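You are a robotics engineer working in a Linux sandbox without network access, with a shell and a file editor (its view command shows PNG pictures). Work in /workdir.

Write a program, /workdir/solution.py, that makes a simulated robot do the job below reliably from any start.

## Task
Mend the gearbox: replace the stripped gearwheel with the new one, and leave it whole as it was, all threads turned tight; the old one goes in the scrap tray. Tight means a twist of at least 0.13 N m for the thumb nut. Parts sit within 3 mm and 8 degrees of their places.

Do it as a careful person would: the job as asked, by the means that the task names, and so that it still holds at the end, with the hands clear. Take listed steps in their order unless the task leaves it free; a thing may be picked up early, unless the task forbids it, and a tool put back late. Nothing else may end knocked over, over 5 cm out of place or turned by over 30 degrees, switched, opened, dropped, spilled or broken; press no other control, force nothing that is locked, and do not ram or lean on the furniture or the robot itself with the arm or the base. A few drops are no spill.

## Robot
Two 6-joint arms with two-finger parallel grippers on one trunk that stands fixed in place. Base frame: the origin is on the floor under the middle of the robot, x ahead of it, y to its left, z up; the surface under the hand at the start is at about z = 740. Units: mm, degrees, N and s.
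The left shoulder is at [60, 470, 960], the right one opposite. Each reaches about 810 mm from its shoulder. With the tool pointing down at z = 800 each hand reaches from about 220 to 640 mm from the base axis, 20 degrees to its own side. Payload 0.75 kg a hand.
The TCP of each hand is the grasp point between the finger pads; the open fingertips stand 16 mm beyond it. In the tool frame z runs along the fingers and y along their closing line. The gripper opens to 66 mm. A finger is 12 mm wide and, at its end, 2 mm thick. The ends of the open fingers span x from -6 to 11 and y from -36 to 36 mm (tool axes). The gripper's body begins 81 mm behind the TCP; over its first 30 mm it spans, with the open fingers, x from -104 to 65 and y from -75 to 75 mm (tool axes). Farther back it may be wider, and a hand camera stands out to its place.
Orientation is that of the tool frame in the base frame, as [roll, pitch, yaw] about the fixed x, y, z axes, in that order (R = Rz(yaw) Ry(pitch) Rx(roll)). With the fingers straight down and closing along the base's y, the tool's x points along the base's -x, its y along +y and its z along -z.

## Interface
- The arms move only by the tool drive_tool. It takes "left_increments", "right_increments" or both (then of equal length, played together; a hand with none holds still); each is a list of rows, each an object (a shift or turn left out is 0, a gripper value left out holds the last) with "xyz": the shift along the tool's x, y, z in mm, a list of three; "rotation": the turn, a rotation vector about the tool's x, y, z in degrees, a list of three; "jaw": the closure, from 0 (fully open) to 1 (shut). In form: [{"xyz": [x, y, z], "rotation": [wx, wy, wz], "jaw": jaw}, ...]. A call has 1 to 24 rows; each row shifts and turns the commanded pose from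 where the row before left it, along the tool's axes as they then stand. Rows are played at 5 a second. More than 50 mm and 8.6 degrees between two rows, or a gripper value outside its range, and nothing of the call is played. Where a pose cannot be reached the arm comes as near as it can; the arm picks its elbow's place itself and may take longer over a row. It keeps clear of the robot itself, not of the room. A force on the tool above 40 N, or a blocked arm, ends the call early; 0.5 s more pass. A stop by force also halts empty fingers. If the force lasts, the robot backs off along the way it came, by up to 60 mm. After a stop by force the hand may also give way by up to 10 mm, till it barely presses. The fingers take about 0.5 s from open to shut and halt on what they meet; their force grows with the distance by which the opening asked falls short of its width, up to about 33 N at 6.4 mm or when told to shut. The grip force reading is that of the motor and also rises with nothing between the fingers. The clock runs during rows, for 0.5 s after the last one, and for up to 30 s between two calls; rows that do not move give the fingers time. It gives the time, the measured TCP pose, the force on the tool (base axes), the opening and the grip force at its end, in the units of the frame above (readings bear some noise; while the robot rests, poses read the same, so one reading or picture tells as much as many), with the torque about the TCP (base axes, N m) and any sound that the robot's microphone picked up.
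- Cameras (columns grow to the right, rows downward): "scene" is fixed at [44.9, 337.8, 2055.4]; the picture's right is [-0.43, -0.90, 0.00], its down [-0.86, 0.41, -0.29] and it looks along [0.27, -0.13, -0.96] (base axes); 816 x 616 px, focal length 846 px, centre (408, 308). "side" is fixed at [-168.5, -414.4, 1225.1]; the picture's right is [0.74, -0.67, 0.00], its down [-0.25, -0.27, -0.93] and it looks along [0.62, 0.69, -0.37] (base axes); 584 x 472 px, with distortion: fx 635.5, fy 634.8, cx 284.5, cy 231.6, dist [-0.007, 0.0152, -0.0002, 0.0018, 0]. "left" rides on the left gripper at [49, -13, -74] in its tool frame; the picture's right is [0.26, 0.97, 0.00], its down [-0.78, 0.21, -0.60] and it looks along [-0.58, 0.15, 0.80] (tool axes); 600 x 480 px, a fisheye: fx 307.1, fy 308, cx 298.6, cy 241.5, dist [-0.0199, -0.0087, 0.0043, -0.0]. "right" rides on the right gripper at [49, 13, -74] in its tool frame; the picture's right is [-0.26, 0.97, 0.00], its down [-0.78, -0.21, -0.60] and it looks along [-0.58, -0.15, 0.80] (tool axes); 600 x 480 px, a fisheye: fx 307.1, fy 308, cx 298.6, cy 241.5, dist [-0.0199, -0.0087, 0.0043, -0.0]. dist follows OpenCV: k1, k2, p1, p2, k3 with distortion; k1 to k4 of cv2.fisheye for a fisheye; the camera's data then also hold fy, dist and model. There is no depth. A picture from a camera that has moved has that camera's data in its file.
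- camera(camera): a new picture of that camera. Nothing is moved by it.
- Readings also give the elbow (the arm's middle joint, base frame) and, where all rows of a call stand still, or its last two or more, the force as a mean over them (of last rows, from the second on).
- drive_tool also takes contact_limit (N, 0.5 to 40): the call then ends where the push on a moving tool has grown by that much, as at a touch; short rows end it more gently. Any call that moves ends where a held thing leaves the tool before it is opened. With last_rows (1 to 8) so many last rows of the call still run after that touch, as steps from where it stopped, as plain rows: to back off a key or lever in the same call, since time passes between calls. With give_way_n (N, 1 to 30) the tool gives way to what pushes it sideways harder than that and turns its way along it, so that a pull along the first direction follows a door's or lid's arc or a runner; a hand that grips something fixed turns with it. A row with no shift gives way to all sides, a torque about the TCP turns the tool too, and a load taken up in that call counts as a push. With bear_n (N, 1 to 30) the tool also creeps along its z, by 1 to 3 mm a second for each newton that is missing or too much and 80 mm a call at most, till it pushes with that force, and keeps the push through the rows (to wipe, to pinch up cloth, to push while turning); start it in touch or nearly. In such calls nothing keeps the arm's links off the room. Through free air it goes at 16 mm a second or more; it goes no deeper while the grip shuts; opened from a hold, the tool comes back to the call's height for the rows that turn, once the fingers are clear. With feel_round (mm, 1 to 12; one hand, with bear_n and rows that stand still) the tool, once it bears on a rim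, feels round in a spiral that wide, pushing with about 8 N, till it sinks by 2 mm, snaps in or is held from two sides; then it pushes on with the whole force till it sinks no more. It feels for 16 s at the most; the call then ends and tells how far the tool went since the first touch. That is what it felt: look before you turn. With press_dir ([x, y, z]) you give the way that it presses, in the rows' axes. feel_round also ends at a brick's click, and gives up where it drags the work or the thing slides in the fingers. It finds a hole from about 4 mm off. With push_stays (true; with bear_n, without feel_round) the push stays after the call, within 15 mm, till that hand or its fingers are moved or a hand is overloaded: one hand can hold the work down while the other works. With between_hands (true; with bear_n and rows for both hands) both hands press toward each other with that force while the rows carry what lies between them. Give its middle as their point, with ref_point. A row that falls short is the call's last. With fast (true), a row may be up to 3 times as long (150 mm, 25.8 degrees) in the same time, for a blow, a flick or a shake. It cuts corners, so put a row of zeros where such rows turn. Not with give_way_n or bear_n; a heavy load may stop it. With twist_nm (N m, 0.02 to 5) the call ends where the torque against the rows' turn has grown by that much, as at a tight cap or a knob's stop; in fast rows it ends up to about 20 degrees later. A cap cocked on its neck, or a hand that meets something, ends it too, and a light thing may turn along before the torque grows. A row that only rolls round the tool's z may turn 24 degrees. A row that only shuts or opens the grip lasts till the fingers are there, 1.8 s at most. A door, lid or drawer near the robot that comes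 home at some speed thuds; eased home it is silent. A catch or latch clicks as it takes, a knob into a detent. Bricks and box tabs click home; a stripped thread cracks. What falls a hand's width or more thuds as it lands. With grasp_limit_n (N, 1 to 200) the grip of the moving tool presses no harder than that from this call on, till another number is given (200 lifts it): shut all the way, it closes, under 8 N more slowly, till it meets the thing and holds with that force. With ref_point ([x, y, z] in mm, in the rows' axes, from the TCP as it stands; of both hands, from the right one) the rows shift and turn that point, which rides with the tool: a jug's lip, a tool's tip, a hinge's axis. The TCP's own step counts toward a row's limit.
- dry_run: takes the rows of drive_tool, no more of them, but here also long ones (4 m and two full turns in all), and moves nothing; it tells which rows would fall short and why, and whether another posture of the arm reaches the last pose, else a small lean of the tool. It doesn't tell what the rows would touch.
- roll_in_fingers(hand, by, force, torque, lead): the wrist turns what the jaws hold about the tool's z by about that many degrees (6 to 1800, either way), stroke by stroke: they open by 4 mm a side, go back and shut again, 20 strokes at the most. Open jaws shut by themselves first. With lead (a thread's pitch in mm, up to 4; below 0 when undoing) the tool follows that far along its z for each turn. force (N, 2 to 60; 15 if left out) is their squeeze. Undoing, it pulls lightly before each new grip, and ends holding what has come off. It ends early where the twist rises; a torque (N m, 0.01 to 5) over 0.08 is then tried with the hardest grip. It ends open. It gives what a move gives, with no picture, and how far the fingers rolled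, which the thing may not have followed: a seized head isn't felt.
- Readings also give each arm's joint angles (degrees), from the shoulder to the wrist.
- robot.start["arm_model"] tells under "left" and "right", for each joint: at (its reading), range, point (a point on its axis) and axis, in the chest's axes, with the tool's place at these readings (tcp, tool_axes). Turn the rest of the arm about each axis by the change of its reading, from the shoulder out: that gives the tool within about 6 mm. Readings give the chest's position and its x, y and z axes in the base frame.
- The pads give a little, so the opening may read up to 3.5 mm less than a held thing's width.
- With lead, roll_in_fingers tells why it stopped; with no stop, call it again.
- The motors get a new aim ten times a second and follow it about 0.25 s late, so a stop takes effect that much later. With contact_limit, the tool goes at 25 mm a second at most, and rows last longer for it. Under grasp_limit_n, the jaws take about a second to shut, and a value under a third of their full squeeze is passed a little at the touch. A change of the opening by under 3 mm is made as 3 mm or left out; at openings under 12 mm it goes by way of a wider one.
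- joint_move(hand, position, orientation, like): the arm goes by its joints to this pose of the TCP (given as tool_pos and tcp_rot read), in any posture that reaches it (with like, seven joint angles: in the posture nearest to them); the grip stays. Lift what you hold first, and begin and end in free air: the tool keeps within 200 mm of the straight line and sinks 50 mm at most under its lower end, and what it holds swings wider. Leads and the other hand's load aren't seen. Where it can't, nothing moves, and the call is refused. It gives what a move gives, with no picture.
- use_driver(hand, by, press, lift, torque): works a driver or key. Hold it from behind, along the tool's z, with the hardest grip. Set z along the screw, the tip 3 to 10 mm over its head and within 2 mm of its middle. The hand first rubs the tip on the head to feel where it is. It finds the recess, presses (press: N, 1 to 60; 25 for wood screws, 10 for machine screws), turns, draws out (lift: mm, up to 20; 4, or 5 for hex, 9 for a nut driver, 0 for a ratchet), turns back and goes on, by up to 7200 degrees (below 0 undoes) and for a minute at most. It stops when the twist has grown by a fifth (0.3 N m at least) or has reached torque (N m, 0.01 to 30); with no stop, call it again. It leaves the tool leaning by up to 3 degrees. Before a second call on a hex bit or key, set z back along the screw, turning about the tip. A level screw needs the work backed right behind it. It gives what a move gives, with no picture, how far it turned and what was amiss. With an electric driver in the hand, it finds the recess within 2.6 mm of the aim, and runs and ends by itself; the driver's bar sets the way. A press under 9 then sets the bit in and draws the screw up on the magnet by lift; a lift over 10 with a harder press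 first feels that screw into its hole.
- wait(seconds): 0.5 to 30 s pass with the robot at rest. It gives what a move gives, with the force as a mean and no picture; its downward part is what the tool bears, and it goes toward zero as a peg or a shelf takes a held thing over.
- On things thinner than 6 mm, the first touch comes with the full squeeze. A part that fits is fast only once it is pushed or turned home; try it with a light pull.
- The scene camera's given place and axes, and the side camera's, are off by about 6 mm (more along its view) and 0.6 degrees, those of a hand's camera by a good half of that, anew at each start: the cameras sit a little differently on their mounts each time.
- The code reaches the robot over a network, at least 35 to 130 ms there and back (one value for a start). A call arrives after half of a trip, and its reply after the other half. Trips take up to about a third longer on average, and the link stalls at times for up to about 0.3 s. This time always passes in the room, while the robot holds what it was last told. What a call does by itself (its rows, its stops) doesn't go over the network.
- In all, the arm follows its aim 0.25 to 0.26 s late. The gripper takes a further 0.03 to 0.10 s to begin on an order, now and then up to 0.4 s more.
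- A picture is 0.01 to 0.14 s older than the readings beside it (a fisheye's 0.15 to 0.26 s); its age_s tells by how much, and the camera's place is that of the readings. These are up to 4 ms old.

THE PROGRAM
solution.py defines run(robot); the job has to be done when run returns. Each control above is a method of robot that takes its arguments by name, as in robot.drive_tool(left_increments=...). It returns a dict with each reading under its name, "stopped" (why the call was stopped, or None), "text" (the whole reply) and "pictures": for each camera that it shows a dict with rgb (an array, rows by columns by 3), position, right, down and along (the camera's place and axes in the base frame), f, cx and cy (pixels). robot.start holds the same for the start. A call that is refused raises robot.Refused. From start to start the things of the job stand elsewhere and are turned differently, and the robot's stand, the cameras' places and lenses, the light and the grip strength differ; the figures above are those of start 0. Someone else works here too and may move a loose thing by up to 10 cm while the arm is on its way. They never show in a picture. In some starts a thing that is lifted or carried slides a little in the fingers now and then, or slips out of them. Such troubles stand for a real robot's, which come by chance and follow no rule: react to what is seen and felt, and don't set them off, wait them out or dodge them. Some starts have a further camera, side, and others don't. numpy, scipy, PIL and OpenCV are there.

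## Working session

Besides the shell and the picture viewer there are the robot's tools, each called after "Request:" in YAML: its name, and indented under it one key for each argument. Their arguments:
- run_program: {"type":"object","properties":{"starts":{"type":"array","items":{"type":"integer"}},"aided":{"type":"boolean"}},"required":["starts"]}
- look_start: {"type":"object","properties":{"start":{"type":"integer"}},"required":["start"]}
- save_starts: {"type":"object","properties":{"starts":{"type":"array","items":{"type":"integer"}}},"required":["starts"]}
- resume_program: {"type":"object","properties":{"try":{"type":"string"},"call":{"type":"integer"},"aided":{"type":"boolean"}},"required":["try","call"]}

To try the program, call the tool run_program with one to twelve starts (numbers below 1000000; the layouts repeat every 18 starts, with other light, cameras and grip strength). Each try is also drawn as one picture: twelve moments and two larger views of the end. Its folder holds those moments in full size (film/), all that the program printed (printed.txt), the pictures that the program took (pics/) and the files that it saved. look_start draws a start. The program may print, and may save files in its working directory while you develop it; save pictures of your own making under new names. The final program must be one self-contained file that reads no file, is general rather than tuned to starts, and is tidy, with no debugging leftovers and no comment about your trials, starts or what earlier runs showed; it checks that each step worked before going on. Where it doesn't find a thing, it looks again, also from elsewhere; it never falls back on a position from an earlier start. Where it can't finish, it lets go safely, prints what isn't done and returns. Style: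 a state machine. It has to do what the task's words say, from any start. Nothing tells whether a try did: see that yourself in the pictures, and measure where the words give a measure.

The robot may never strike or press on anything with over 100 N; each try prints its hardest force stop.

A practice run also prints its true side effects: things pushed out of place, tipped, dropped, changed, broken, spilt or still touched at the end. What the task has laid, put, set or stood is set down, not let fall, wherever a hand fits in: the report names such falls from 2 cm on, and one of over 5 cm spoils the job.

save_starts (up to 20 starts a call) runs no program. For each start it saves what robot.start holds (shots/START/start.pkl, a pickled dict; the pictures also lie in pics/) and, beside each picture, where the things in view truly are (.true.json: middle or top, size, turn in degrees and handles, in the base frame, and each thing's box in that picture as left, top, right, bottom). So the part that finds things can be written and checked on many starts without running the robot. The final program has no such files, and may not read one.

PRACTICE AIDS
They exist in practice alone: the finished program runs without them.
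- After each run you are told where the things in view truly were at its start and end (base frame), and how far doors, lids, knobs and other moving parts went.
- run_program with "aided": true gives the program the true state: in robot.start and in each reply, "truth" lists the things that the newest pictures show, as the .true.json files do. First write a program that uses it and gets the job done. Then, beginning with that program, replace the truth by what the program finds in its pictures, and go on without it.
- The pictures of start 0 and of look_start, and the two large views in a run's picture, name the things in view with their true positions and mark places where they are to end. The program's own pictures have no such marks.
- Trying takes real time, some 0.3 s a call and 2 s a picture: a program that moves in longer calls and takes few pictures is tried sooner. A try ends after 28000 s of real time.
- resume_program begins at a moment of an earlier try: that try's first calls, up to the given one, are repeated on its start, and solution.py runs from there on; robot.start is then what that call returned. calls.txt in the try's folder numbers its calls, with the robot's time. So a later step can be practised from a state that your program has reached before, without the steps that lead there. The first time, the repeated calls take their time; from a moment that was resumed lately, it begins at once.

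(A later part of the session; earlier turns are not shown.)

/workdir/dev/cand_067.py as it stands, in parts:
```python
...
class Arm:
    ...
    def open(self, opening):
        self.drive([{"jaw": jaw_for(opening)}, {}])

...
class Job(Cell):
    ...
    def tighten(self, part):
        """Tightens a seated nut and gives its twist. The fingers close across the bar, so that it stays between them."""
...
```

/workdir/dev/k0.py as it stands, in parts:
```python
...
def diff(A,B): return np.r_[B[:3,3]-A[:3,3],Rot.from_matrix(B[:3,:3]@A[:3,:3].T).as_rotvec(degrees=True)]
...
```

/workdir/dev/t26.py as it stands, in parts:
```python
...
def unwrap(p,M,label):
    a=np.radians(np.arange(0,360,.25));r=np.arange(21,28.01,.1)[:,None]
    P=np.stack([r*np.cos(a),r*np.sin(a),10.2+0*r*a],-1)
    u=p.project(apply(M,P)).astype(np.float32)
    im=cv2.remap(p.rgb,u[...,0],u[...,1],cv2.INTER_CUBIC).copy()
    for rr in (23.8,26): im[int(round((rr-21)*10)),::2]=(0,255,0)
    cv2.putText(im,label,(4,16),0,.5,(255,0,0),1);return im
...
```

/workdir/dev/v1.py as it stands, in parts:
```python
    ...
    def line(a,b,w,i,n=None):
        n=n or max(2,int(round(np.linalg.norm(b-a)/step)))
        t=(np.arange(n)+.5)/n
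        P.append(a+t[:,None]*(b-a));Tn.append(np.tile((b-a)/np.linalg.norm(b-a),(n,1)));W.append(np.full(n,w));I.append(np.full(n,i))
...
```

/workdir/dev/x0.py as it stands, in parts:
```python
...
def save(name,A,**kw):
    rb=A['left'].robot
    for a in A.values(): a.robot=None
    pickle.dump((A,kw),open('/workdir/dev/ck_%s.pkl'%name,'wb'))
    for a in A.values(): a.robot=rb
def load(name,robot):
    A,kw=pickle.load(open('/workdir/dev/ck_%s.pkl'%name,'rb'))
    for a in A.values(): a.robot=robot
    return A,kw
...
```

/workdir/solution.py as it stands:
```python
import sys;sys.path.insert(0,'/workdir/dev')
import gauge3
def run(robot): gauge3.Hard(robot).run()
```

Request:
run_program:
  starts: [187,188,190,191,193,194,196,198,200,203,204,205]
  aided: true

```text
start 187: the program ran to its end; ended at 1057 s after 816 calls; force stops 0; side effects: none; picture: runs/074_start187/film.png
truly, at the start (base frame, mm): gearbox bed middle [347.0, 99.0, 799.0], turned -55.0 degrees; idler gear middle [337.0, 112.0, 809.0], turned -55.0 degrees; gearwheel middle [501.0, 230.0, 757.0], turned -21.0 degrees; bearing bar middle [347.0, 99.0, 831.0], turned -55.0 degrees; thumb nut middle [311.0, 149.0, 843.0], turned -55.0 degrees; thumb nut middle [383.0, 48.0, 843.0], turned -55.0 degrees; stripped gearwheel middle [357.0, 85.0, 817.0], turned -55.0 degrees; scrap top [341.0, -84.0, 753.0], turned 92.0 degrees; scrap tray middle [341.0, -84.0, 760.0], turned 92.0 degrees; gearbox work board middle [352.0, 70.0, 744.0], turned -101.0 degrees; tape measure middle [650.0, 554.0, 773.0], turned -115.0 degrees; gearbox leaflet middle [696.0, 15.0, 873.0], turned -96.0 degrees; enamel mug middle [750.0, 464.0, 780.0], turned -40.0 degrees
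truly, at the end (base frame, mm): gearbox bed middle [351.0, 108.0, 799.0], turned -67.0 degrees; idler gear middle [345.0, 124.0, 809.0], turned -68.0 degrees; gearwheel middle [358.0, 92.0, 817.0], turned 18.0 degrees; bearing bar middle [350.0, 108.0, 831.0], turned -67.0 degrees; thumb nut middle [327.0, 165.0, 843.0], turned -43.0 degrees; thumb nut middle [375.0, 51.0, 843.0], turned 135.0 degrees; stripped gearwheel middle [337.0, -76.0, 761.0], turned -63.0 degrees; scrap top [342.0, -86.0, 753.0], turned 92.0 degrees; gearbox work board middle [353.0, 68.0, 744.0], turned -101.0 degrees; scrap tray middle [342.0, -86.0, 760.0], turned 92.0 degrees; blue club t-shirt middle [464.0, -465.0, 775.0], its own corners (two of the hem, then the upper outer ends) [[488.0, -525.0, 741.0], [441.0, -474.0, 741.0], [475.0, -359.0, 741.0], [503.0, -440.0, 741.0]], the middle of its top edge [486.0, -449.0, 817.0], 17% lying open; gearbox leaflet middle [696.0, 15.0, 873.0], turned -96.0 degrees
gauged [0.29, 0.33]

start 188: the program ran to its end; ended at 1191 s after 895 calls; force stops 0; side effects: none; picture: runs/074_start188/film.png
truly, at the start (base frame, mm): gearbox bed middle [427.0, 67.0, 799.0], turned -89.0 degrees; idler gear middle [427.0, 84.0, 809.0], turned -89.0 degrees; gearwheel middle [412.0, 219.0, 757.0], turned -49.0 degrees; bearing bar middle [427.0, 67.0, 831.0], turned -89.0 degrees; thumb nut middle [426.0, 129.0, 843.0], turned -89.0 degrees; thumb nut middle [429.0, 5.0, 843.0], turned -89.0 degrees; stripped gearwheel middle [428.0, 50.0, 817.0], turned -89.0 degrees; scrap top [472.0, -93.0, 753.0], turned 166.0 degrees; scrap tray middle [472.0, -93.0, 760.0], turned 166.0 degrees; gearbox work board middle [430.0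, 40.0, 744.0], turned -92.0 degrees; gearbox leaflet middle [722.0, 84.0, 873.0], turned -83.0 degrees
truly, at the end (base frame, mm): gearbox bed middle [384.0, 91.0, 799.0], turned -112.0 degrees; idler gear middle [391.0, 107.0, 809.0], turned -112.0 degrees; gearwheel middle [378.0, 76.0, 817.0], turned -75.0 degrees; bearing bar middle [384.0, 92.0, 831.0], turned -112.0 degrees; thumb nut middle [407.0, 149.0, 843.0], turned 164.0 degrees; thumb nut middle [361.0, 34.0, 843.0], turned 94.0 degrees; stripped gearwheel middle [476.0, -93.0, 761.0], turned -154.0 degrees; scrap top [473.0, -92.0, 753.0], turned 166.0 degrees; gearbox work board middle [430.0, 39.0, 744.0], turned -93.0 degrees; scrap tray middle [473.0, -92.0, 760.0], turned 166.0 degrees; blue club t-shirt middle [514.0, -415.0, 775.0], its own corners (two of the hem, then the upper outer ends) [[538.0, -475.0, 741.0], [491.0, -424.0, 741.0], [525.0, -309.0, 741.0], [553.0, -390.0, 741.0]], the middle of its top edge [536.0, -399.0, 817.0], 17% lying open; gearbox leaflet middle [722.0, 84.0, 873.0], turned -83.0 degrees
GAUGE trouble the fingers have missed the right thumb nut
gauged [0.28]

start 190: the program ran to its end; ended at 1512 s after 1314 calls; force stops 0; side effects: none; picture: runs/074_start190/film.png
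truly, at the start (base frame, mm): gearbox bed middle [412.0, 80.0, 799.0], turned -68.0 degrees; idler gear middle [406.0, 96.0, 809.0], turned -68.0 degrees; gearwheel middle [543.0, 60.0, 757.0], turned -173.0 degrees; bearing bar middle [412.0, 80.0, 831.0], turned -68.0 degrees; thumb nut middle [389.0, 138.0, 843.0], turned -68.0 degrees; thumb nut middle [435.0, 23.0, 843.0], turned -68.0 degrees; stripped gearwheel middle [419.0, 65.0, 817.0], turned -68.0 degrees; scrap top [448.0, -94.0, 753.0], turned 33.0 degrees; scrap tray middle [448.0, -94.0, 760.0], turned 33.0 degrees; gearbox work board middle [431.0, 47.0, 744.0], turned -95.0 degrees; blue club t-shirt middle [514.0, -415.0, 775.0], its own corners (two of the hem, then the upper outer ends) [[538.0, -475.0, 741.0], [491.0, -424.0, 741.0], [525.0, -309.0, 741.0], [553.0, -390.0, 741.0]], the middle of its top edge [536.0, -399.0, 817.0], 17% lying open; gearbox leaflet middle [765.0, 44.0, 873.0], turned -86.0 degrees
truly, at the end (base frame, mm): gearbox bed middle [350.0, 119.0, 799.0], turned -97.0 degrees; idler gear middle [352.0, 136.0, 809.0], turned -99.0 degrees; gearwheel middle [348.0, 102.0, 817.0], turned 161.0 degrees; bearing bar middle [350.0, 120.0, 831.0], turned -98.0 degrees; thumb nut middle [358.0, 181.0, 843.0], turned -115.0 degrees; thumb nut middle [342.0, 58.0, 843.0], turned -74.0 degrees; stripped gearwheel middle [452.0, -96.0, 761.0], turned -136.0 degrees; scrap top [448.0, -95.0, 753.0], turned 33.0 degrees; gearbox work board middle [431.0, 46.0, 744.0], turned -95.0 degrees; scrap tray middle [448.0, -95.0, 760.0], turned 33.0 degrees; blue club t-shirt middle [514.0, -415.0, 775.0], its own corners (two of the hem, then the upper outer ends) [[538.0, -475.0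, 741.0], [491.0, -424.0, 741.0], [525.0, -309.0, 741.0], [553.0, -390.0, 741.0]], the middle of its top edge [536.0, -399.0, 817.0], 17% lying open; gearbox leaflet middle [765.0, 44.0, 873.0], turned -86.0 degrees
While taking the bearing bar off: the left arm was stopped: stopped in row 12 (left hand): the held thing left the tool; the commanded pose is now the measured one.
While putting the stripped gearwheel in the scrap tray: the right arm was stopped: stopped in row 11 (right hand): the held thing left the tool; the commanded pose is now the measured one.
While fitting the new gearwheel: the gearbox is not where it was.
While screwing the thumb nuts tight: the left thumb nut is not where it was.
While screwing the thumb nuts tight: the left arm was stopped: stopped in row 4 (left hand): the held thing left the tool; the commanded pose is now the measured one.
While screwing the thumb nuts tight: the left arm was stopped: stopped in row 5 (left hand): the held thing left the tool; the commanded pose is now the measured one.
While screwing the thumb nuts tight: the left arm was stopped: stopped in row 5 (left hand): the held thing left the tool; the commanded pose is now the measured one.
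While screwing the thumb nuts tight: the left arm was stopped: stopped in row 5 (left hand): the held thing left the tool; the commanded pose is now the measured one.
gauged [0.38, 0.36]

start 191: the program ran to its end; ended at 1160 s after 904 calls; force stops 0; side effects: none; picture: runs/074_start191/film.png
truly, at the start (base frame, mm): gearbox bed middle [406.0, 74.0, 799.0], turned -104.0 degrees; idler gear middle [411.0, 91.0, 809.0], turned -104.0 degrees; gearwheel middle [510.0, 122.0, 757.0], turned -79.0 degrees; bearing bar middle [406.0, 74.0, 831.0], turned -104.0 degrees; thumb nut middle [422.0, 134.0, 843.0], turned -104.0 degrees; thumb nut middle [391.0, 14.0, 843.0], turned -104.0 degrees; stripped gearwheel middle [402.0, 58.0, 817.0], turned -104.0 degrees; scrap top [459.0, -110.0, 753.0], turned -93.0 degrees; scrap tray middle [459.0, -110.0, 760.0], turned -93.0 degrees; gearbox work board middle [428.0, 59.0, 744.0], turned -93.0 degrees; blue club t-shirt middle [514.0, -415.0, 775.0], its own corners (two of the hem, then the upper outer ends) [[539.0, -474.0, 741.0], [491.0, -424.0, 741.0], [525.0, -309.0, 741.0], [553.0, -390.0, 741.0]], the middle of its top edge [536.0, -399.0, 817.0], 17% lying open
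truly, at the end (base frame, mm): gearbox bed middle [379.0, 79.0, 799.0], turned -113.0 degrees; idler gear middle [386.0, 95.0, 809.0], turned -114.0 degrees; gearwheel middle [373.0, 63.0, 817.0], turned -92.0 degrees; bearing bar middle [380.0, 79.0, 831.0], turned -113.0 degrees; thumb nut middle [404.0, 136.0, 843.0], turned 127.0 degrees; thumb nut middle [355.0, 22.0, 843.0], turned 32.0 degrees; stripped gearwheel middle [461.0, -111.0, 761.0], turned -131.0 degrees; scrap top [460.0, -113.0, 753.0], turned -93.0 degrees; gearbox work board middle [428.0, 57.0, 744.0], turned -93.0 degrees; scrap tray middle [460.0, -113.0, 760.0], turned -93.0 degrees; blue club t-shirt middle [514.0, -415.0, 775.0], its own corners (two of the hem, then the upper outer ends) [[539.0, -474.0, 741.0], [491.0, -424.0, 741.0], [525.0, -309.0, 741.0], [553.0, -390.0, 741.0]], the middle of its top edge [536.0, -399.0, 817.0], 17% lying open; gearbox leaflet middle [763.0, 60.0, 873.0], turned -95.0 degrees
While screwing the thumb nuts tight: the left thumb nut is not where it was.
GAUGE trouble the left arm was stopped: stopped in row 2 (left hand): the held thing left the tool; the commanded pose is now the measured one
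gauged [0.29]

start 193: the program ran to its end; ended at 1408 s after 1072 calls; force stops 0; side effects: none; picture: runs/074_start193/film.png
truly, at the start (base frame, mm): gearbox bed middle [386.0, -7.0, 799.0], turned -121.0 degrees; idler gear middle [395.0, 7.0, 809.0], turned -121.0 degrees; gearwheel middle [422.0, 206.0, 757.0], turned 141.0 degrees; bearing bar middle [386.0, -7.0, 831.0], turned -121.0 degrees; thumb nut middle [418.0, 46.0, 843.0], turned -121.0 degrees; thumb nut middle [354.0, -61.0, 843.0], turned -121.0 degrees; stripped gearwheel middle [377.0, -22.0, 817.0], turned -121.0 degrees; scrap top [395.0, -168.0, 753.0], turned 6.0 degrees; scrap tray middle [395.0, -168.0, 760.0], turned 6.0 degrees; gearbox work board middle [421.0, -18.0, 744.0], turned -91.0 degrees
truly, at the end (base frame, mm): gearbox bed middle [368.0, 64.0, 799.0], turned -132.0 degrees; idler gear middle [380.0, 77.0, 809.0], turned -132.0 degrees; gearwheel middle [356.0, 51.0, 817.0], turned 35.0 degrees; bearing bar middle [368.0, 64.0, 831.0], turned -132.0 degrees; thumb nut middle [410.0, 110.0, 843.0], turned 159.0 degrees; thumb nut middle [326.0, 18.0, 843.0], turned 78.0 degrees; stripped gearwheel middle [395.0, -167.0, 761.0], turned -137.0 degrees; scrap top [397.0, -169.0, 753.0], turned 6.0 degrees; gearbox work board middle [423.0, -20.0, 744.0], turned -91.0 degrees; scrap tray middle [397.0, -169.0, 760.0], turned 6.0 degrees; blue club t-shirt middle [464.0, -465.0, 775.0], its own corners (two of the hem, then the upper outer ends) [[489.0, -525.0, 741.0], [441.0, -474.0, 741.0], [475.0, -359.0, 741.0], [503.0, -440.0, 741.0]], the middle of its top edge [486.0, -449.0, 817.0], 17% lying open; gearbox leaflet middle [684.0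, 8.0, 873.0], turned -83.0 degrees
While fitting the bearing bar: the bearing bar sticks above its seat.
While screwing the thumb nuts tight: the left arm was stopped: stopped in row 2 (left hand): the held thing left the tool; the commanded pose is now the measured one.
GAUGE trouble the left arm was stopped: stopped in row 2 (left hand): the held thing left the tool; the commanded pose is now the measured one
gauged [0.25]

start 194: the program ran to its end; ended at 1112 s after 842 calls; force stops 0; side effects: none; picture: runs/074_start194/film.png
truly, at the start (base frame, mm): gearbox bed middle [368.0, 118.0, 799.0], turned -82.0 degrees; idler gear middle [366.0, 135.0, 809.0], turned -82.0 degrees; gearwheel middle [478.0, 288.0, 757.0], turned 34.0 degrees; bearing bar middle [368.0, 118.0, 831.0], turned -82.0 degrees; thumb nut middle [360.0, 180.0, 843.0], turned -82.0 degrees; thumb nut middle [376.0, 57.0, 843.0], turned -82.0 degrees; stripped gearwheel middle [370.0, 102.0, 817.0], turned -82.0 degrees; scrap top [500.0, -20.0, 753.0], turned -113.0 degrees; gearbox work board middle [416.0, 57.0, 744.0], turned -88.0 degrees; scrap tray middle [500.0, -20.0, 760.0], turned -113.0 degrees
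truly, at the end (base frame, mm): gearbox bed middle [366.0, 117.0, 799.0], turned -91.0 degrees; idler gear middle [366.0, 134.0, 809.0], turned -91.0 degrees; gearwheel middle [366.0, 100.0, 817.0], turned 132.0 degrees; bearing bar middle [366.0, 117.0, 831.0], turned -91.0 degrees; thumb nut middle [367.0, 179.0, 843.0], turned 68.0 degrees; thumb nut middle [364.0, 55.0, 843.0], turned -70.0 degrees; stripped gearwheel middle [492.0, -29.0, 761.0], turned -157.0 degrees; scrap top [501.0, -24.0, 753.0], turned -112.0 degrees; gearbox work board middle [417.0, 56.0, 744.0], turned -88.0 degrees; scrap tray middle [501.0, -24.0, 760.0], turned -112.0 degrees; blue club t-shirt middle [564.0, -465.0, 775.0], its own corners (two of the hem, then the upper outer ends) [[589.0, -524.0, 741.0], [541.0, -474.0, 741.0], [575.0, -359.0, 741.0], [603.0, -440.0, 741.0]], the middle of its top edge [586.0, -449.0, 817.0], 17% lying open; gearbox leaflet middle [801.0, 23.0, 873.0], turned -84.0 degrees
gauged [0.24, 0.24]

start 196: the program ran to its end; ended at 1310 s after 1020 calls; force stops 0; side effects: none; picture: runs/074_start196/film.png
truly, at the start (base frame, mm): gearbox bed middle [355.0, 87.0, 799.0], turned -70.0 degrees; idler gear middle [349.0, 103.0, 809.0], turned -70.0 degrees; gearwheel middle [410.0, 245.0, 757.0], turned 40.0 degrees; bearing bar middle [355.0, 87.0, 831.0], turned -70.0 degrees; thumb nut middle [334.0, 146.0, 843.0], turned -70.0 degrees; thumb nut middle [376.0, 29.0, 843.0], turned -70.0 degrees; stripped gearwheel middle [361.0, 71.0, 817.0], turned -70.0 degrees; scrap top [349.0, -108.0, 753.0], turned -14.0 degrees; scrap tray middle [349.0, -108.0, 760.0], turned -14.0 degrees; gearbox work board middle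 [325.0, 53.0, 744.0], turned -87.0 degrees; gearbox leaflet middle [662.0, 47.0, 873.0], turned -85.0 degrees; blue club t-shirt middle [464.0, -415.0, 775.0], its own corners (two of the hem, then the upper outer ends) [[488.0, -475.0, 741.0], [441.0, -424.0, 741.0], [475.0, -309.0, 741.0], [503.0, -390.0, 741.0]], the middle of its top edge [486.0, -399.0, 817.0], 17% lying open
truly, at the end (base frame, mm): gearbox bed middle [351.0, 96.0, 799.0], turned -86.0 degrees; idler gear middle [349.0, 113.0, 809.0], turned -86.0 degrees; gearwheel middle [352.0, 79.0, 817.0], turned 142.0 degrees; bearing bar middle [351.0, 96.0, 831.0], turned -86.0 degrees; thumb nut middle [346.0, 158.0, 843.0], turned -107.0 degrees; thumb nut middle [355.0, 34.0, 843.0], turned 3.0 degrees; stripped gearwheel middle [345.0, -90.0, 761.0], turned -51.0 degrees; scrap top [352.0, -106.0, 753.0], turned -14.0 degrees; gearbox work board middle [325.0, 53.0, 744.0], turned -87.0 degrees; scrap tray middle [352.0, -106.0, 760.0], turned -14.0 degrees; blue club t-shirt middle [464.0, -415.0, 775.0], its own corners (two of the hem, then the upper outer ends) [[488.0, -475.0, 741.0], [441.0, -424.0, 741.0], [475.0, -309.0, 741.0], [503.0, -390.0, 741.0]], the middle of its top edge [486.0, -399.0, 817.0], 17% lying open; gearbox leaflet middle [662.0, 47.0, 873.0], turned -85.0 degrees
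While fitting the new gearwheel: the new gearwheel sits askew in the fingers.
While screwing the thumb nuts tight: the right thumb nut is not where it was.
gauged [0.31, 0.28]

start 198: the program ran to its end; ended at 1585 s after 1407 calls; force stops 0; side effects: none; picture: runs/074_start198/film.png
truly, at the start (base frame, mm): gearbox bed middle [357.0, 122.0, 799.0], turned -65.0 degrees; idler gear middle [350.0, 137.0, 809.0], turned -65.0 degrees; gearwheel middle [414.0, 327.0, 757.0], turned 135.0 degrees; bearing bar middle [357.0, 122.0, 831.0], turned -65.0 degrees; thumb nut middle [330.0, 178.0, 843.0], turned -65.0 degrees; thumb nut middle [383.0, 66.0, 843.0], turned -65.0 degrees; stripped gearwheel middle [364.0, 106.0, 817.0], turned -65.0 degrees; scrap top [445.0, -42.0, 753.0], turned 149.0 degrees; scrap tray middle [445.0, -42.0, 760.0], turned 149.0 degrees; gearbox work board middle [388.0, 107.0, 744.0], turned -81.0 degrees; gearbox leaflet middle [704.0, 207.0, 873.0], turned -97.0 degrees
truly, at the end (base frame, mm): gearbox bed middle [319.0, 154.0, 799.0], turned -57.0 degrees; idler gear middle [310.0, 168.0, 809.0], turned -59.0 degrees; gearwheel middle [328.0, 140.0, 817.0], turned 175.0 degrees; bearing bar middle [319.0, 154.0, 831.0], turned -57.0 degrees; thumb nut middle [285.0, 206.0, 843.0], turned -165.0 degrees; thumb nut middle [353.0, 102.0, 843.0], turned 54.0 degrees; stripped gearwheel middle [439.0, -33.0, 761.0], turned -68.0 degrees; scrap top [447.0, -47.0, 753.0], turned 149.0 degrees; gearbox work board middle [390.0, 102.0, 744.0], turned -81.0 degrees; scrap tray middle [447.0, -47.0, 760.0], turned 149.0 degrees; blue club t-shirt middle [514.0, -415.0, 775.0], its own corners (two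 of the hem, then the upper outer ends) [[538.0, -475.0, 741.0], [491.0, -424.0, 741.0], [525.0, -309.0, 741.0], [553.0, -390.0, 741.0]], the middle of its top edge [536.0, -399.0, 817.0], 17% lying open; gearbox leaflet middle [704.0, 207.0, 873.0], turned -97.0 degrees
While screwing the thumb nuts tight: the left arm was stopped: stopped in row 5 (left hand): the held thing left the tool; the commanded pose is now the measured one.
While screwing the thumb nuts tight: the left arm was stopped: stopped in row 4 (left hand): the held thing left the tool; the commanded pose is now the measured one.
While screwing the thumb nuts tight: the left arm was stopped: stopped in row 6 (left hand): the held thing left the tool; the commanded pose is now the measured one.
While screwing the thumb nuts tight: the left arm was stopped: stopped in row 6 (left hand): the held thing left the tool; the commanded pose is now the measured one.
While screwing the thumb nuts tight: the left arm was stopped: stopped in row 6 (left hand): the held thing left the tool; the commanded pose is now the measured one.
While screwing the thumb nuts tight: the left arm was stopped: stopped in row 5 (left hand): the held thing left the tool; the commanded pose is now the measured one.
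gauged [0.41, 0.34]

start 200: the program ran to its end; ended at 1230 s after 941 calls; force stops 0; side effects: none; picture: runs/074_start200/film.png
truly, at the start (base frame, mm): gearbox bed middle [351.0, 24.0, 799.0], turned -75.0 degrees; idler gear middle [346.0, 41.0, 809.0], turned -75.0 degrees; gearwheel middle [490.0, 142.0, 757.0], turned -158.0 degrees; bearing bar middle [351.0, 24.0, 831.0], turned -75.0 degrees; thumb nut middle [334.0, 84.0, 843.0], turned -75.0 degrees; thumb nut middle [367.0, -35.0, 843.0], turned -75.0 degrees; stripped gearwheel middle [355.0, 8.0, 817.0], turned -75.0 degrees; scrap top [417.0, -156.0, 753.0], turned -91.0 degrees; scrap tray middle [417.0, -156.0, 760.0], turned -91.0 degrees; gearbox work board middle [381.0, 13.0, 744.0], turned -91.0 degrees; gearbox leaflet middle [665.0, 92.0, 873.0], turned -95.0 degrees; blue club t-shirt middle [464.0, -465.0, 775.0], its own corners (two of the hem, then the upper outer ends) [[489.0, -525.0, 741.0], [441.0, -474.0, 741.0], [475.0, -359.0, 741.0], [503.0, -440.0, 741.0]], the middle of its top edge [486.0, -449.0, 817.0], 17% lying open
truly, at the end (base frame, mm): gearbox bed middle [331.0, 75.0, 799.0], turned -93.0 degrees; idler gear middle [332.0, 91.0, 809.0], turned -93.0 degrees; gearwheel middle [331.0, 58.0, 817.0], turned -149.0 degrees; bearing bar middle [331.0, 75.0, 831.0], turned -93.0 degrees; thumb nut middle [334.0, 136.0, 843.0], turned -116.0 degrees; thumb nut middle [328.0, 13.0, 843.0], turned -27.0 degrees; stripped gearwheel middle [416.0, -152.0, 761.0], turned -111.0 degrees; scrap top [414.0, -153.0, 753.0], turned -92.0 degrees; gearbox work board middle [381.0, 14.0, 744.0], turned -92.0 degrees; scrap tray middle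 [414.0, -153.0, 760.0], turned -92.0 degrees; blue club t-shirt middle [464.0, -465.0, 775.0], its own corners (two of the hem, then the upper outer ends) [[489.0, -525.0, 741.0], [441.0, -474.0, 741.0], [475.0, -359.0, 741.0], [503.0, -440.0, 741.0]], the middle of its top edge [486.0, -449.0, 817.0], 17% lying open; gearbox leaflet middle [665.0, 92.0, 873.0], turned -95.0 degrees
While screwing the thumb nuts tight: the gearbox is not where it was.
gauged [0.35, 0.33]

start 203: the program ran to its end; ended at 1218 s after 943 calls; force stops 0; side effects: none; picture: runs/074_start203/film.png
truly, at the start (base frame, mm): gearbox bed middle [422.0, 57.0, 799.0], turned -128.0 degrees; idler gear middle [433.0, 71.0, 809.0], turned -128.0 degrees; gearwheel middle [489.0, 255.0, 757.0], turned -156.0 degrees; bearing bar middle [422.0, 57.0, 831.0], turned -128.0 degrees; thumb nut middle [460.0, 107.0, 843.0], turned -128.0 degrees; thumb nut middle [385.0, 8.0, 843.0], turned -128.0 degrees; stripped gearwheel middle [412.0, 44.0, 817.0], turned -128.0 degrees; scrap top [472.0, -118.0, 753.0], turned -108.0 degrees; gearbox work board middle [402.0, 26.0, 744.0], turned -90.0 degrees; scrap tray middle [472.0, -118.0, 760.0], turned -108.0 degrees; gearbox leaflet middle [653.0, 168.0, 873.0], turned -90.0 degrees
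truly, at the end (base frame, mm): gearbox bed middle [402.0, 78.0, 799.0], turned -133.0 degrees; idler gear middle [413.0, 91.0, 809.0], turned -134.0 degrees; gearwheel middle [390.0, 66.0, 817.0], turned -105.0 degrees; bearing bar middle [402.0, 79.0, 831.0], turned -133.0 degrees; thumb nut middle [444.0, 124.0, 843.0], turned 115.0 degrees; thumb nut middle [359.0, 33.0, 843.0], turned 115.0 degrees; stripped gearwheel middle [472.0, -115.0, 761.0], turned 169.0 degrees; scrap top [472.0, -119.0, 753.0], turned -108.0 degrees; gearbox work board middle [403.0, 25.0, 744.0], turned -90.0 degrees; scrap tray middle [472.0, -119.0, 760.0], turned -108.0 degrees; blue club t-shirt middle [464.0, -465.0, 775.0], its own corners (two of the hem, then the upper outer ends) [[488.0, -525.0, 741.0], [441.0, -474.0, 741.0], [475.0, -359.0, 741.0], [503.0, -440.0, 741.0]], the middle of its top edge [486.0, -449.0, 817.0], 17% lying open; gearbox leaflet middle [653.0, 168.0, 873.0], turned -90.0 degrees
gauged [0.33, 0.3]

start 204: the program ran to its end; ended at 1255 s after 985 calls; force stops 0; side effects: none; picture: runs/074_start204/film.png
truly, at the start (base frame, mm): gearbox bed middle [466.0, 35.0, 799.0], turned -96.0 degrees; idler gear middle [467.0, 52.0, 809.0], turned -96.0 degrees; gearwheel middle [356.0, 112.0, 757.0], turned -20.0 degrees; bearing bar middle [466.0, 35.0, 831.0], turned -96.0 degrees; thumb nut middle [472.0, 97.0, 843.0], turned -96.0 degrees; thumb nut middle [459.0, -26.0, 843.0], turned -96.0 degrees; stripped gearwheel middle [464.0, 18.0, 817.0], turned -96.0 degrees; scrap top [442.0, -119.0, 753.0], turned -114.0 degrees; scrap tray middle [442.0, -119.0, 760.0], turned -114.0 degrees; gearbox work board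 middle [426.0, 32.0, 744.0], turned -98.0 degrees
truly, at the end (base frame, mm): gearbox bed middle [399.0, 85.0, 799.0], turned -131.0 degrees; idler gear middle [410.0, 98.0, 809.0], turned -131.0 degrees; gearwheel middle [388.0, 72.0, 817.0], turned -68.0 degrees; bearing bar middle [399.0, 85.0, 831.0], turned -131.0 degrees; thumb nut middle [439.0, 132.0, 843.0], turned -153.0 degrees; thumb nut middle [358.0, 38.0, 843.0], turned 76.0 degrees; stripped gearwheel middle [443.0, -117.0, 761.0], turned -142.0 degrees; scrap top [442.0, -115.0, 753.0], turned -114.0 degrees; gearbox work board middle [427.0, 32.0, 744.0], turned -99.0 degrees; scrap tray middle [442.0, -115.0, 760.0], turned -114.0 degrees; blue club t-shirt middle [564.0, -465.0, 775.0], its own corners (two of the hem, then the upper outer ends) [[588.0, -525.0, 741.0], [541.0, -474.0, 741.0], [575.0, -359.0, 741.0], [603.0, -440.0, 741.0]], the middle of its top edge [586.0, -449.0, 817.0], 17% lying open; gearbox leaflet middle [781.0, 115.0, 873.0], turned -99.0 degrees
GAUGE trouble the left arm was stopped: stopped in row 2 (left hand): the held thing left the tool; the commanded pose is now the measured one
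gauged [0.25]

start 205: the program ran to its end; ended at 1222 s after 947 calls; force stops 0; side effects: none; picture: runs/074_start205/film.png
truly, at the start (base frame, mm): gearbox bed middle [347.0, 99.0, 799.0], turned -55.0 degrees; idler gear middle [337.0, 112.0, 809.0], turned -55.0 degrees; gearwheel middle [501.0, 230.0, 757.0], turned -21.0 degrees; bearing bar middle [347.0, 99.0, 831.0], turned -55.0 degrees; thumb nut middle [311.0, 149.0, 843.0], turned -55.0 degrees; thumb nut middle [383.0, 48.0, 843.0], turned -55.0 degrees; stripped gearwheel middle [357.0, 85.0, 817.0], turned -55.0 degrees; scrap top [341.0, -84.0, 753.0], turned 92.0 degrees; scrap tray middle [341.0, -84.0, 760.0], turned 92.0 degrees; gearbox work board middle [352.0, 70.0, 744.0], turned -101.0 degrees; gearbox leaflet middle [696.0, 15.0, 873.0], turned -96.0 degrees
truly, at the end (base frame, mm): gearbox bed middle [346.0, 115.0, 799.0], turned -66.0 degrees; idler gear middle [339.0, 131.0, 809.0], turned -66.0 degrees; gearwheel middle [353.0, 100.0, 817.0], turned 18.0 degrees; bearing bar middle [346.0, 116.0, 831.0], turned -66.0 degrees; thumb nut middle [320.0, 172.0, 843.0], turned -125.0 degrees; thumb nut middle [371.0, 59.0, 843.0], turned 139.0 degrees; stripped gearwheel middle [336.0, -77.0, 761.0], turned -65.0 degrees; scrap top [342.0, -86.0, 753.0], turned 92.0 degrees; gearbox work board middle [354.0, 68.0, 744.0], turned -101.0 degrees; scrap tray middle [342.0, -86.0, 760.0], turned 92.0 degrees; blue club t-shirt middle [464.0, -465.0, 775.0], its own corners (two of the hem, then the upper outer ends) [[488.0, -525.0, 741.0], [441.0, -474.0, 741.0], [475.0, -359.0, 741.0], [503.0, -440.0, 741.0]], the middle of its top edge [486.0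, -449.0, 817.0], 17% lying open; gearbox leaflet middle [696.0, 15.0, 873.0], turned -96.0 degrees
While screwing the thumb nuts tight: the left arm was stopped: stopped in row 5 (left hand): the held thing left the tool; the commanded pose is now the measured one.
While screwing the thumb nuts tight: the left arm was stopped: stopped in row 4 (left hand): the held thing left the tool; the commanded pose is now the measured one.
gauged [0.39, 0.34]
```

```bash
cd /workdir; cp dev/cand_067.py solution.py
python dev/t47.py 074; cp /tmp/a.png /tmp/b.png
cat > dev/t48.py <<'EOF'
import json,glob,sys,numpy as np
from PIL import Image,ImageDraw
rows=[]
for f in sorted(glob.glob('/workdir/runs/%s_*/tighten.json'%sys.argv[1])):
    for r in json.load(open(f)): rows.append((f[-16:-13],r['name'][:5],np.array(r['log'])))
W=Image.new('RGB',(1600,6*230),'white');d=ImageDraw.Draw(W)
for i,(s,n,L) in enumerate(rows):
    x0,y0=i%4*400+15,i//4*230+215
    d.line([(x0,y0-200),(x0,y0),(x0+370,y0)],fill='black')
    for v in(.13,.21,.25,.3): d.line([(x0,y0-500*v),(x0+370,y0-500*v)],fill=(200,200,200))
    d.text((x0+60,y0-205),'%s %s'%(s,n),fill='black')
    a=-np.degrees(np.unwrap(np.radians(np.nan_to_num(L[:,4]-L[0,4]))))
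    xs=x0+np.arange(len(L))*7
    d.line(list(zip(xs,y0-500*L[:,1])),fill='red');d.line(list(zip(xs,y0-3.5*a)),fill='blue');d.line(list(zip(xs,y0+8*np.nan_to_num(L[:,5]))),fill='green')
    for k in np.nonzero(np.diff(L[:,0]))[0]: d.line([(xs[k]+3,y0),(xs[k]+3,y0-200)],fill=(220,220,220))
W.save('/tmp/a.png')
EOF
python dev/t48.py 074
```

```text
187 left  printed 0.29  seat at 35.5 deg  slope 0.0076  friction 0.038  undo twist 0.269  k 0.140 end 80 rms 0.029
187 right printed 0.33  seat at 40.5 deg  slope 0.0050  friction 0.076  undo twist 0.201  k 0.140 end 86 rms 0.025
188 left  printed 0.28  seat at 36.0 deg  slope 0.0060  friction 0.023  undo twist 0.216  k 0.113 end 84 rms 0.016
190 left  printed 0.38  seat at 10.0 deg  slope 0.0000  friction 0.000  undo twist 0.000  k 0.149 end 9 rms nan
190 right printed 0.36  seat at 45.0 deg  slope 0.0067  friction 0.067  undo twist 0.301  k 0.148 end 74 rms 0.040
191 left  printed 0.29  seat at 32.0 deg  slope 0.0081  friction 0.076  undo twist 0.258  k 0.137 end 55 rms 0.033
193 left  printed 0.25  seat at 41.0 deg  slope 0.0069  friction 0.020  undo twist 0.282  k 0.139 end 68 rms 0.023
194 left  printed 0.24  seat at 35.5 deg  slope 0.0084  friction 0.054  undo twist 0.299  k 0.137 end 74 rms 0.040
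194 right printed 0.24  seat at 39.5 deg  slope 0.0059  friction 0.037  undo twist 0.232  k 0.139 end 84 rms 0.015
196 left  printed 0.31  seat at 38.5 deg  slope 0.0086  friction 0.054  undo twist 0.332  k 0.140 end 66 rms 0.029
196 right printed 0.28  seat at 27.5 deg  slope 0.0097  friction 0.085  undo twist 0.267  k 0.139 end 76 rms 0.014
198 left  printed 0.41  seat at 10.0 deg  slope 0.0000  friction 0.000  undo twist 0.000  k 0.146 end 7 rms nan
198 right printed 0.34  seat at 43.5 deg  slope 0.0081  friction 0.046  undo twist 0.351  k 0.146 end 70 rms 0.022
200 left  printed 0.35  seat at 44.0 deg  slope 0.0085  friction 0.056  undo twist 0.374  k 0.144 end 70 rms 0.021
200 right printed 0.33  seat at 44.5 deg  slope 0.0056  friction 0.069  undo twist 0.251  k 0.145 end 89 rms 0.021
203 left  printed 0.33  seat at 33.5 deg  slope 0.0095  friction 0.065  undo twist 0.319  k 0.145 end 64 rms 0.018
203 right printed 0.30  seat at 29.0 deg  slope 0.0122  friction 0.092  undo twist 0.353  k 0.144 end 58 rms 0.038
204 left  printed 0.25  seat at 46.5 deg  slope 0.0046  friction 0.064  undo twist 0.215  k 0.137 end 66 rms 0.026
205 left  printed 0.39  seat at 10.0 deg  slope 0.0000  friction 0.000  undo twist 0.000  k 0.138 end 9 rms nan
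205 right printed 0.34  seat at 35.0 deg  slope 0.0058  friction 0.058  undo twist 0.204  k 0.137 end 88 rms 0.016
mean [3.149e-01 3.385e+01 6.400e-03 4.900e-02 2.363e-01] 
sd [4.89000e-02 1.12429e+01 3.20000e-03 2.73000e-02 1.10800e-01] 
min [ 0.2369 10.      0.      0.      0.    ]/workdir/dev/t47.py:19: RuntimeWarning: invalid value encountered in scalar divide
  print('%s %s printed %.2f  seat at %.1f deg  slope %.4f  friction %.3f  undo twist %.3f  k %.3f end %.0f rms %.3f'%(rows[-1][:9]+(np.sqrt(e/moving.sum()),)))
```

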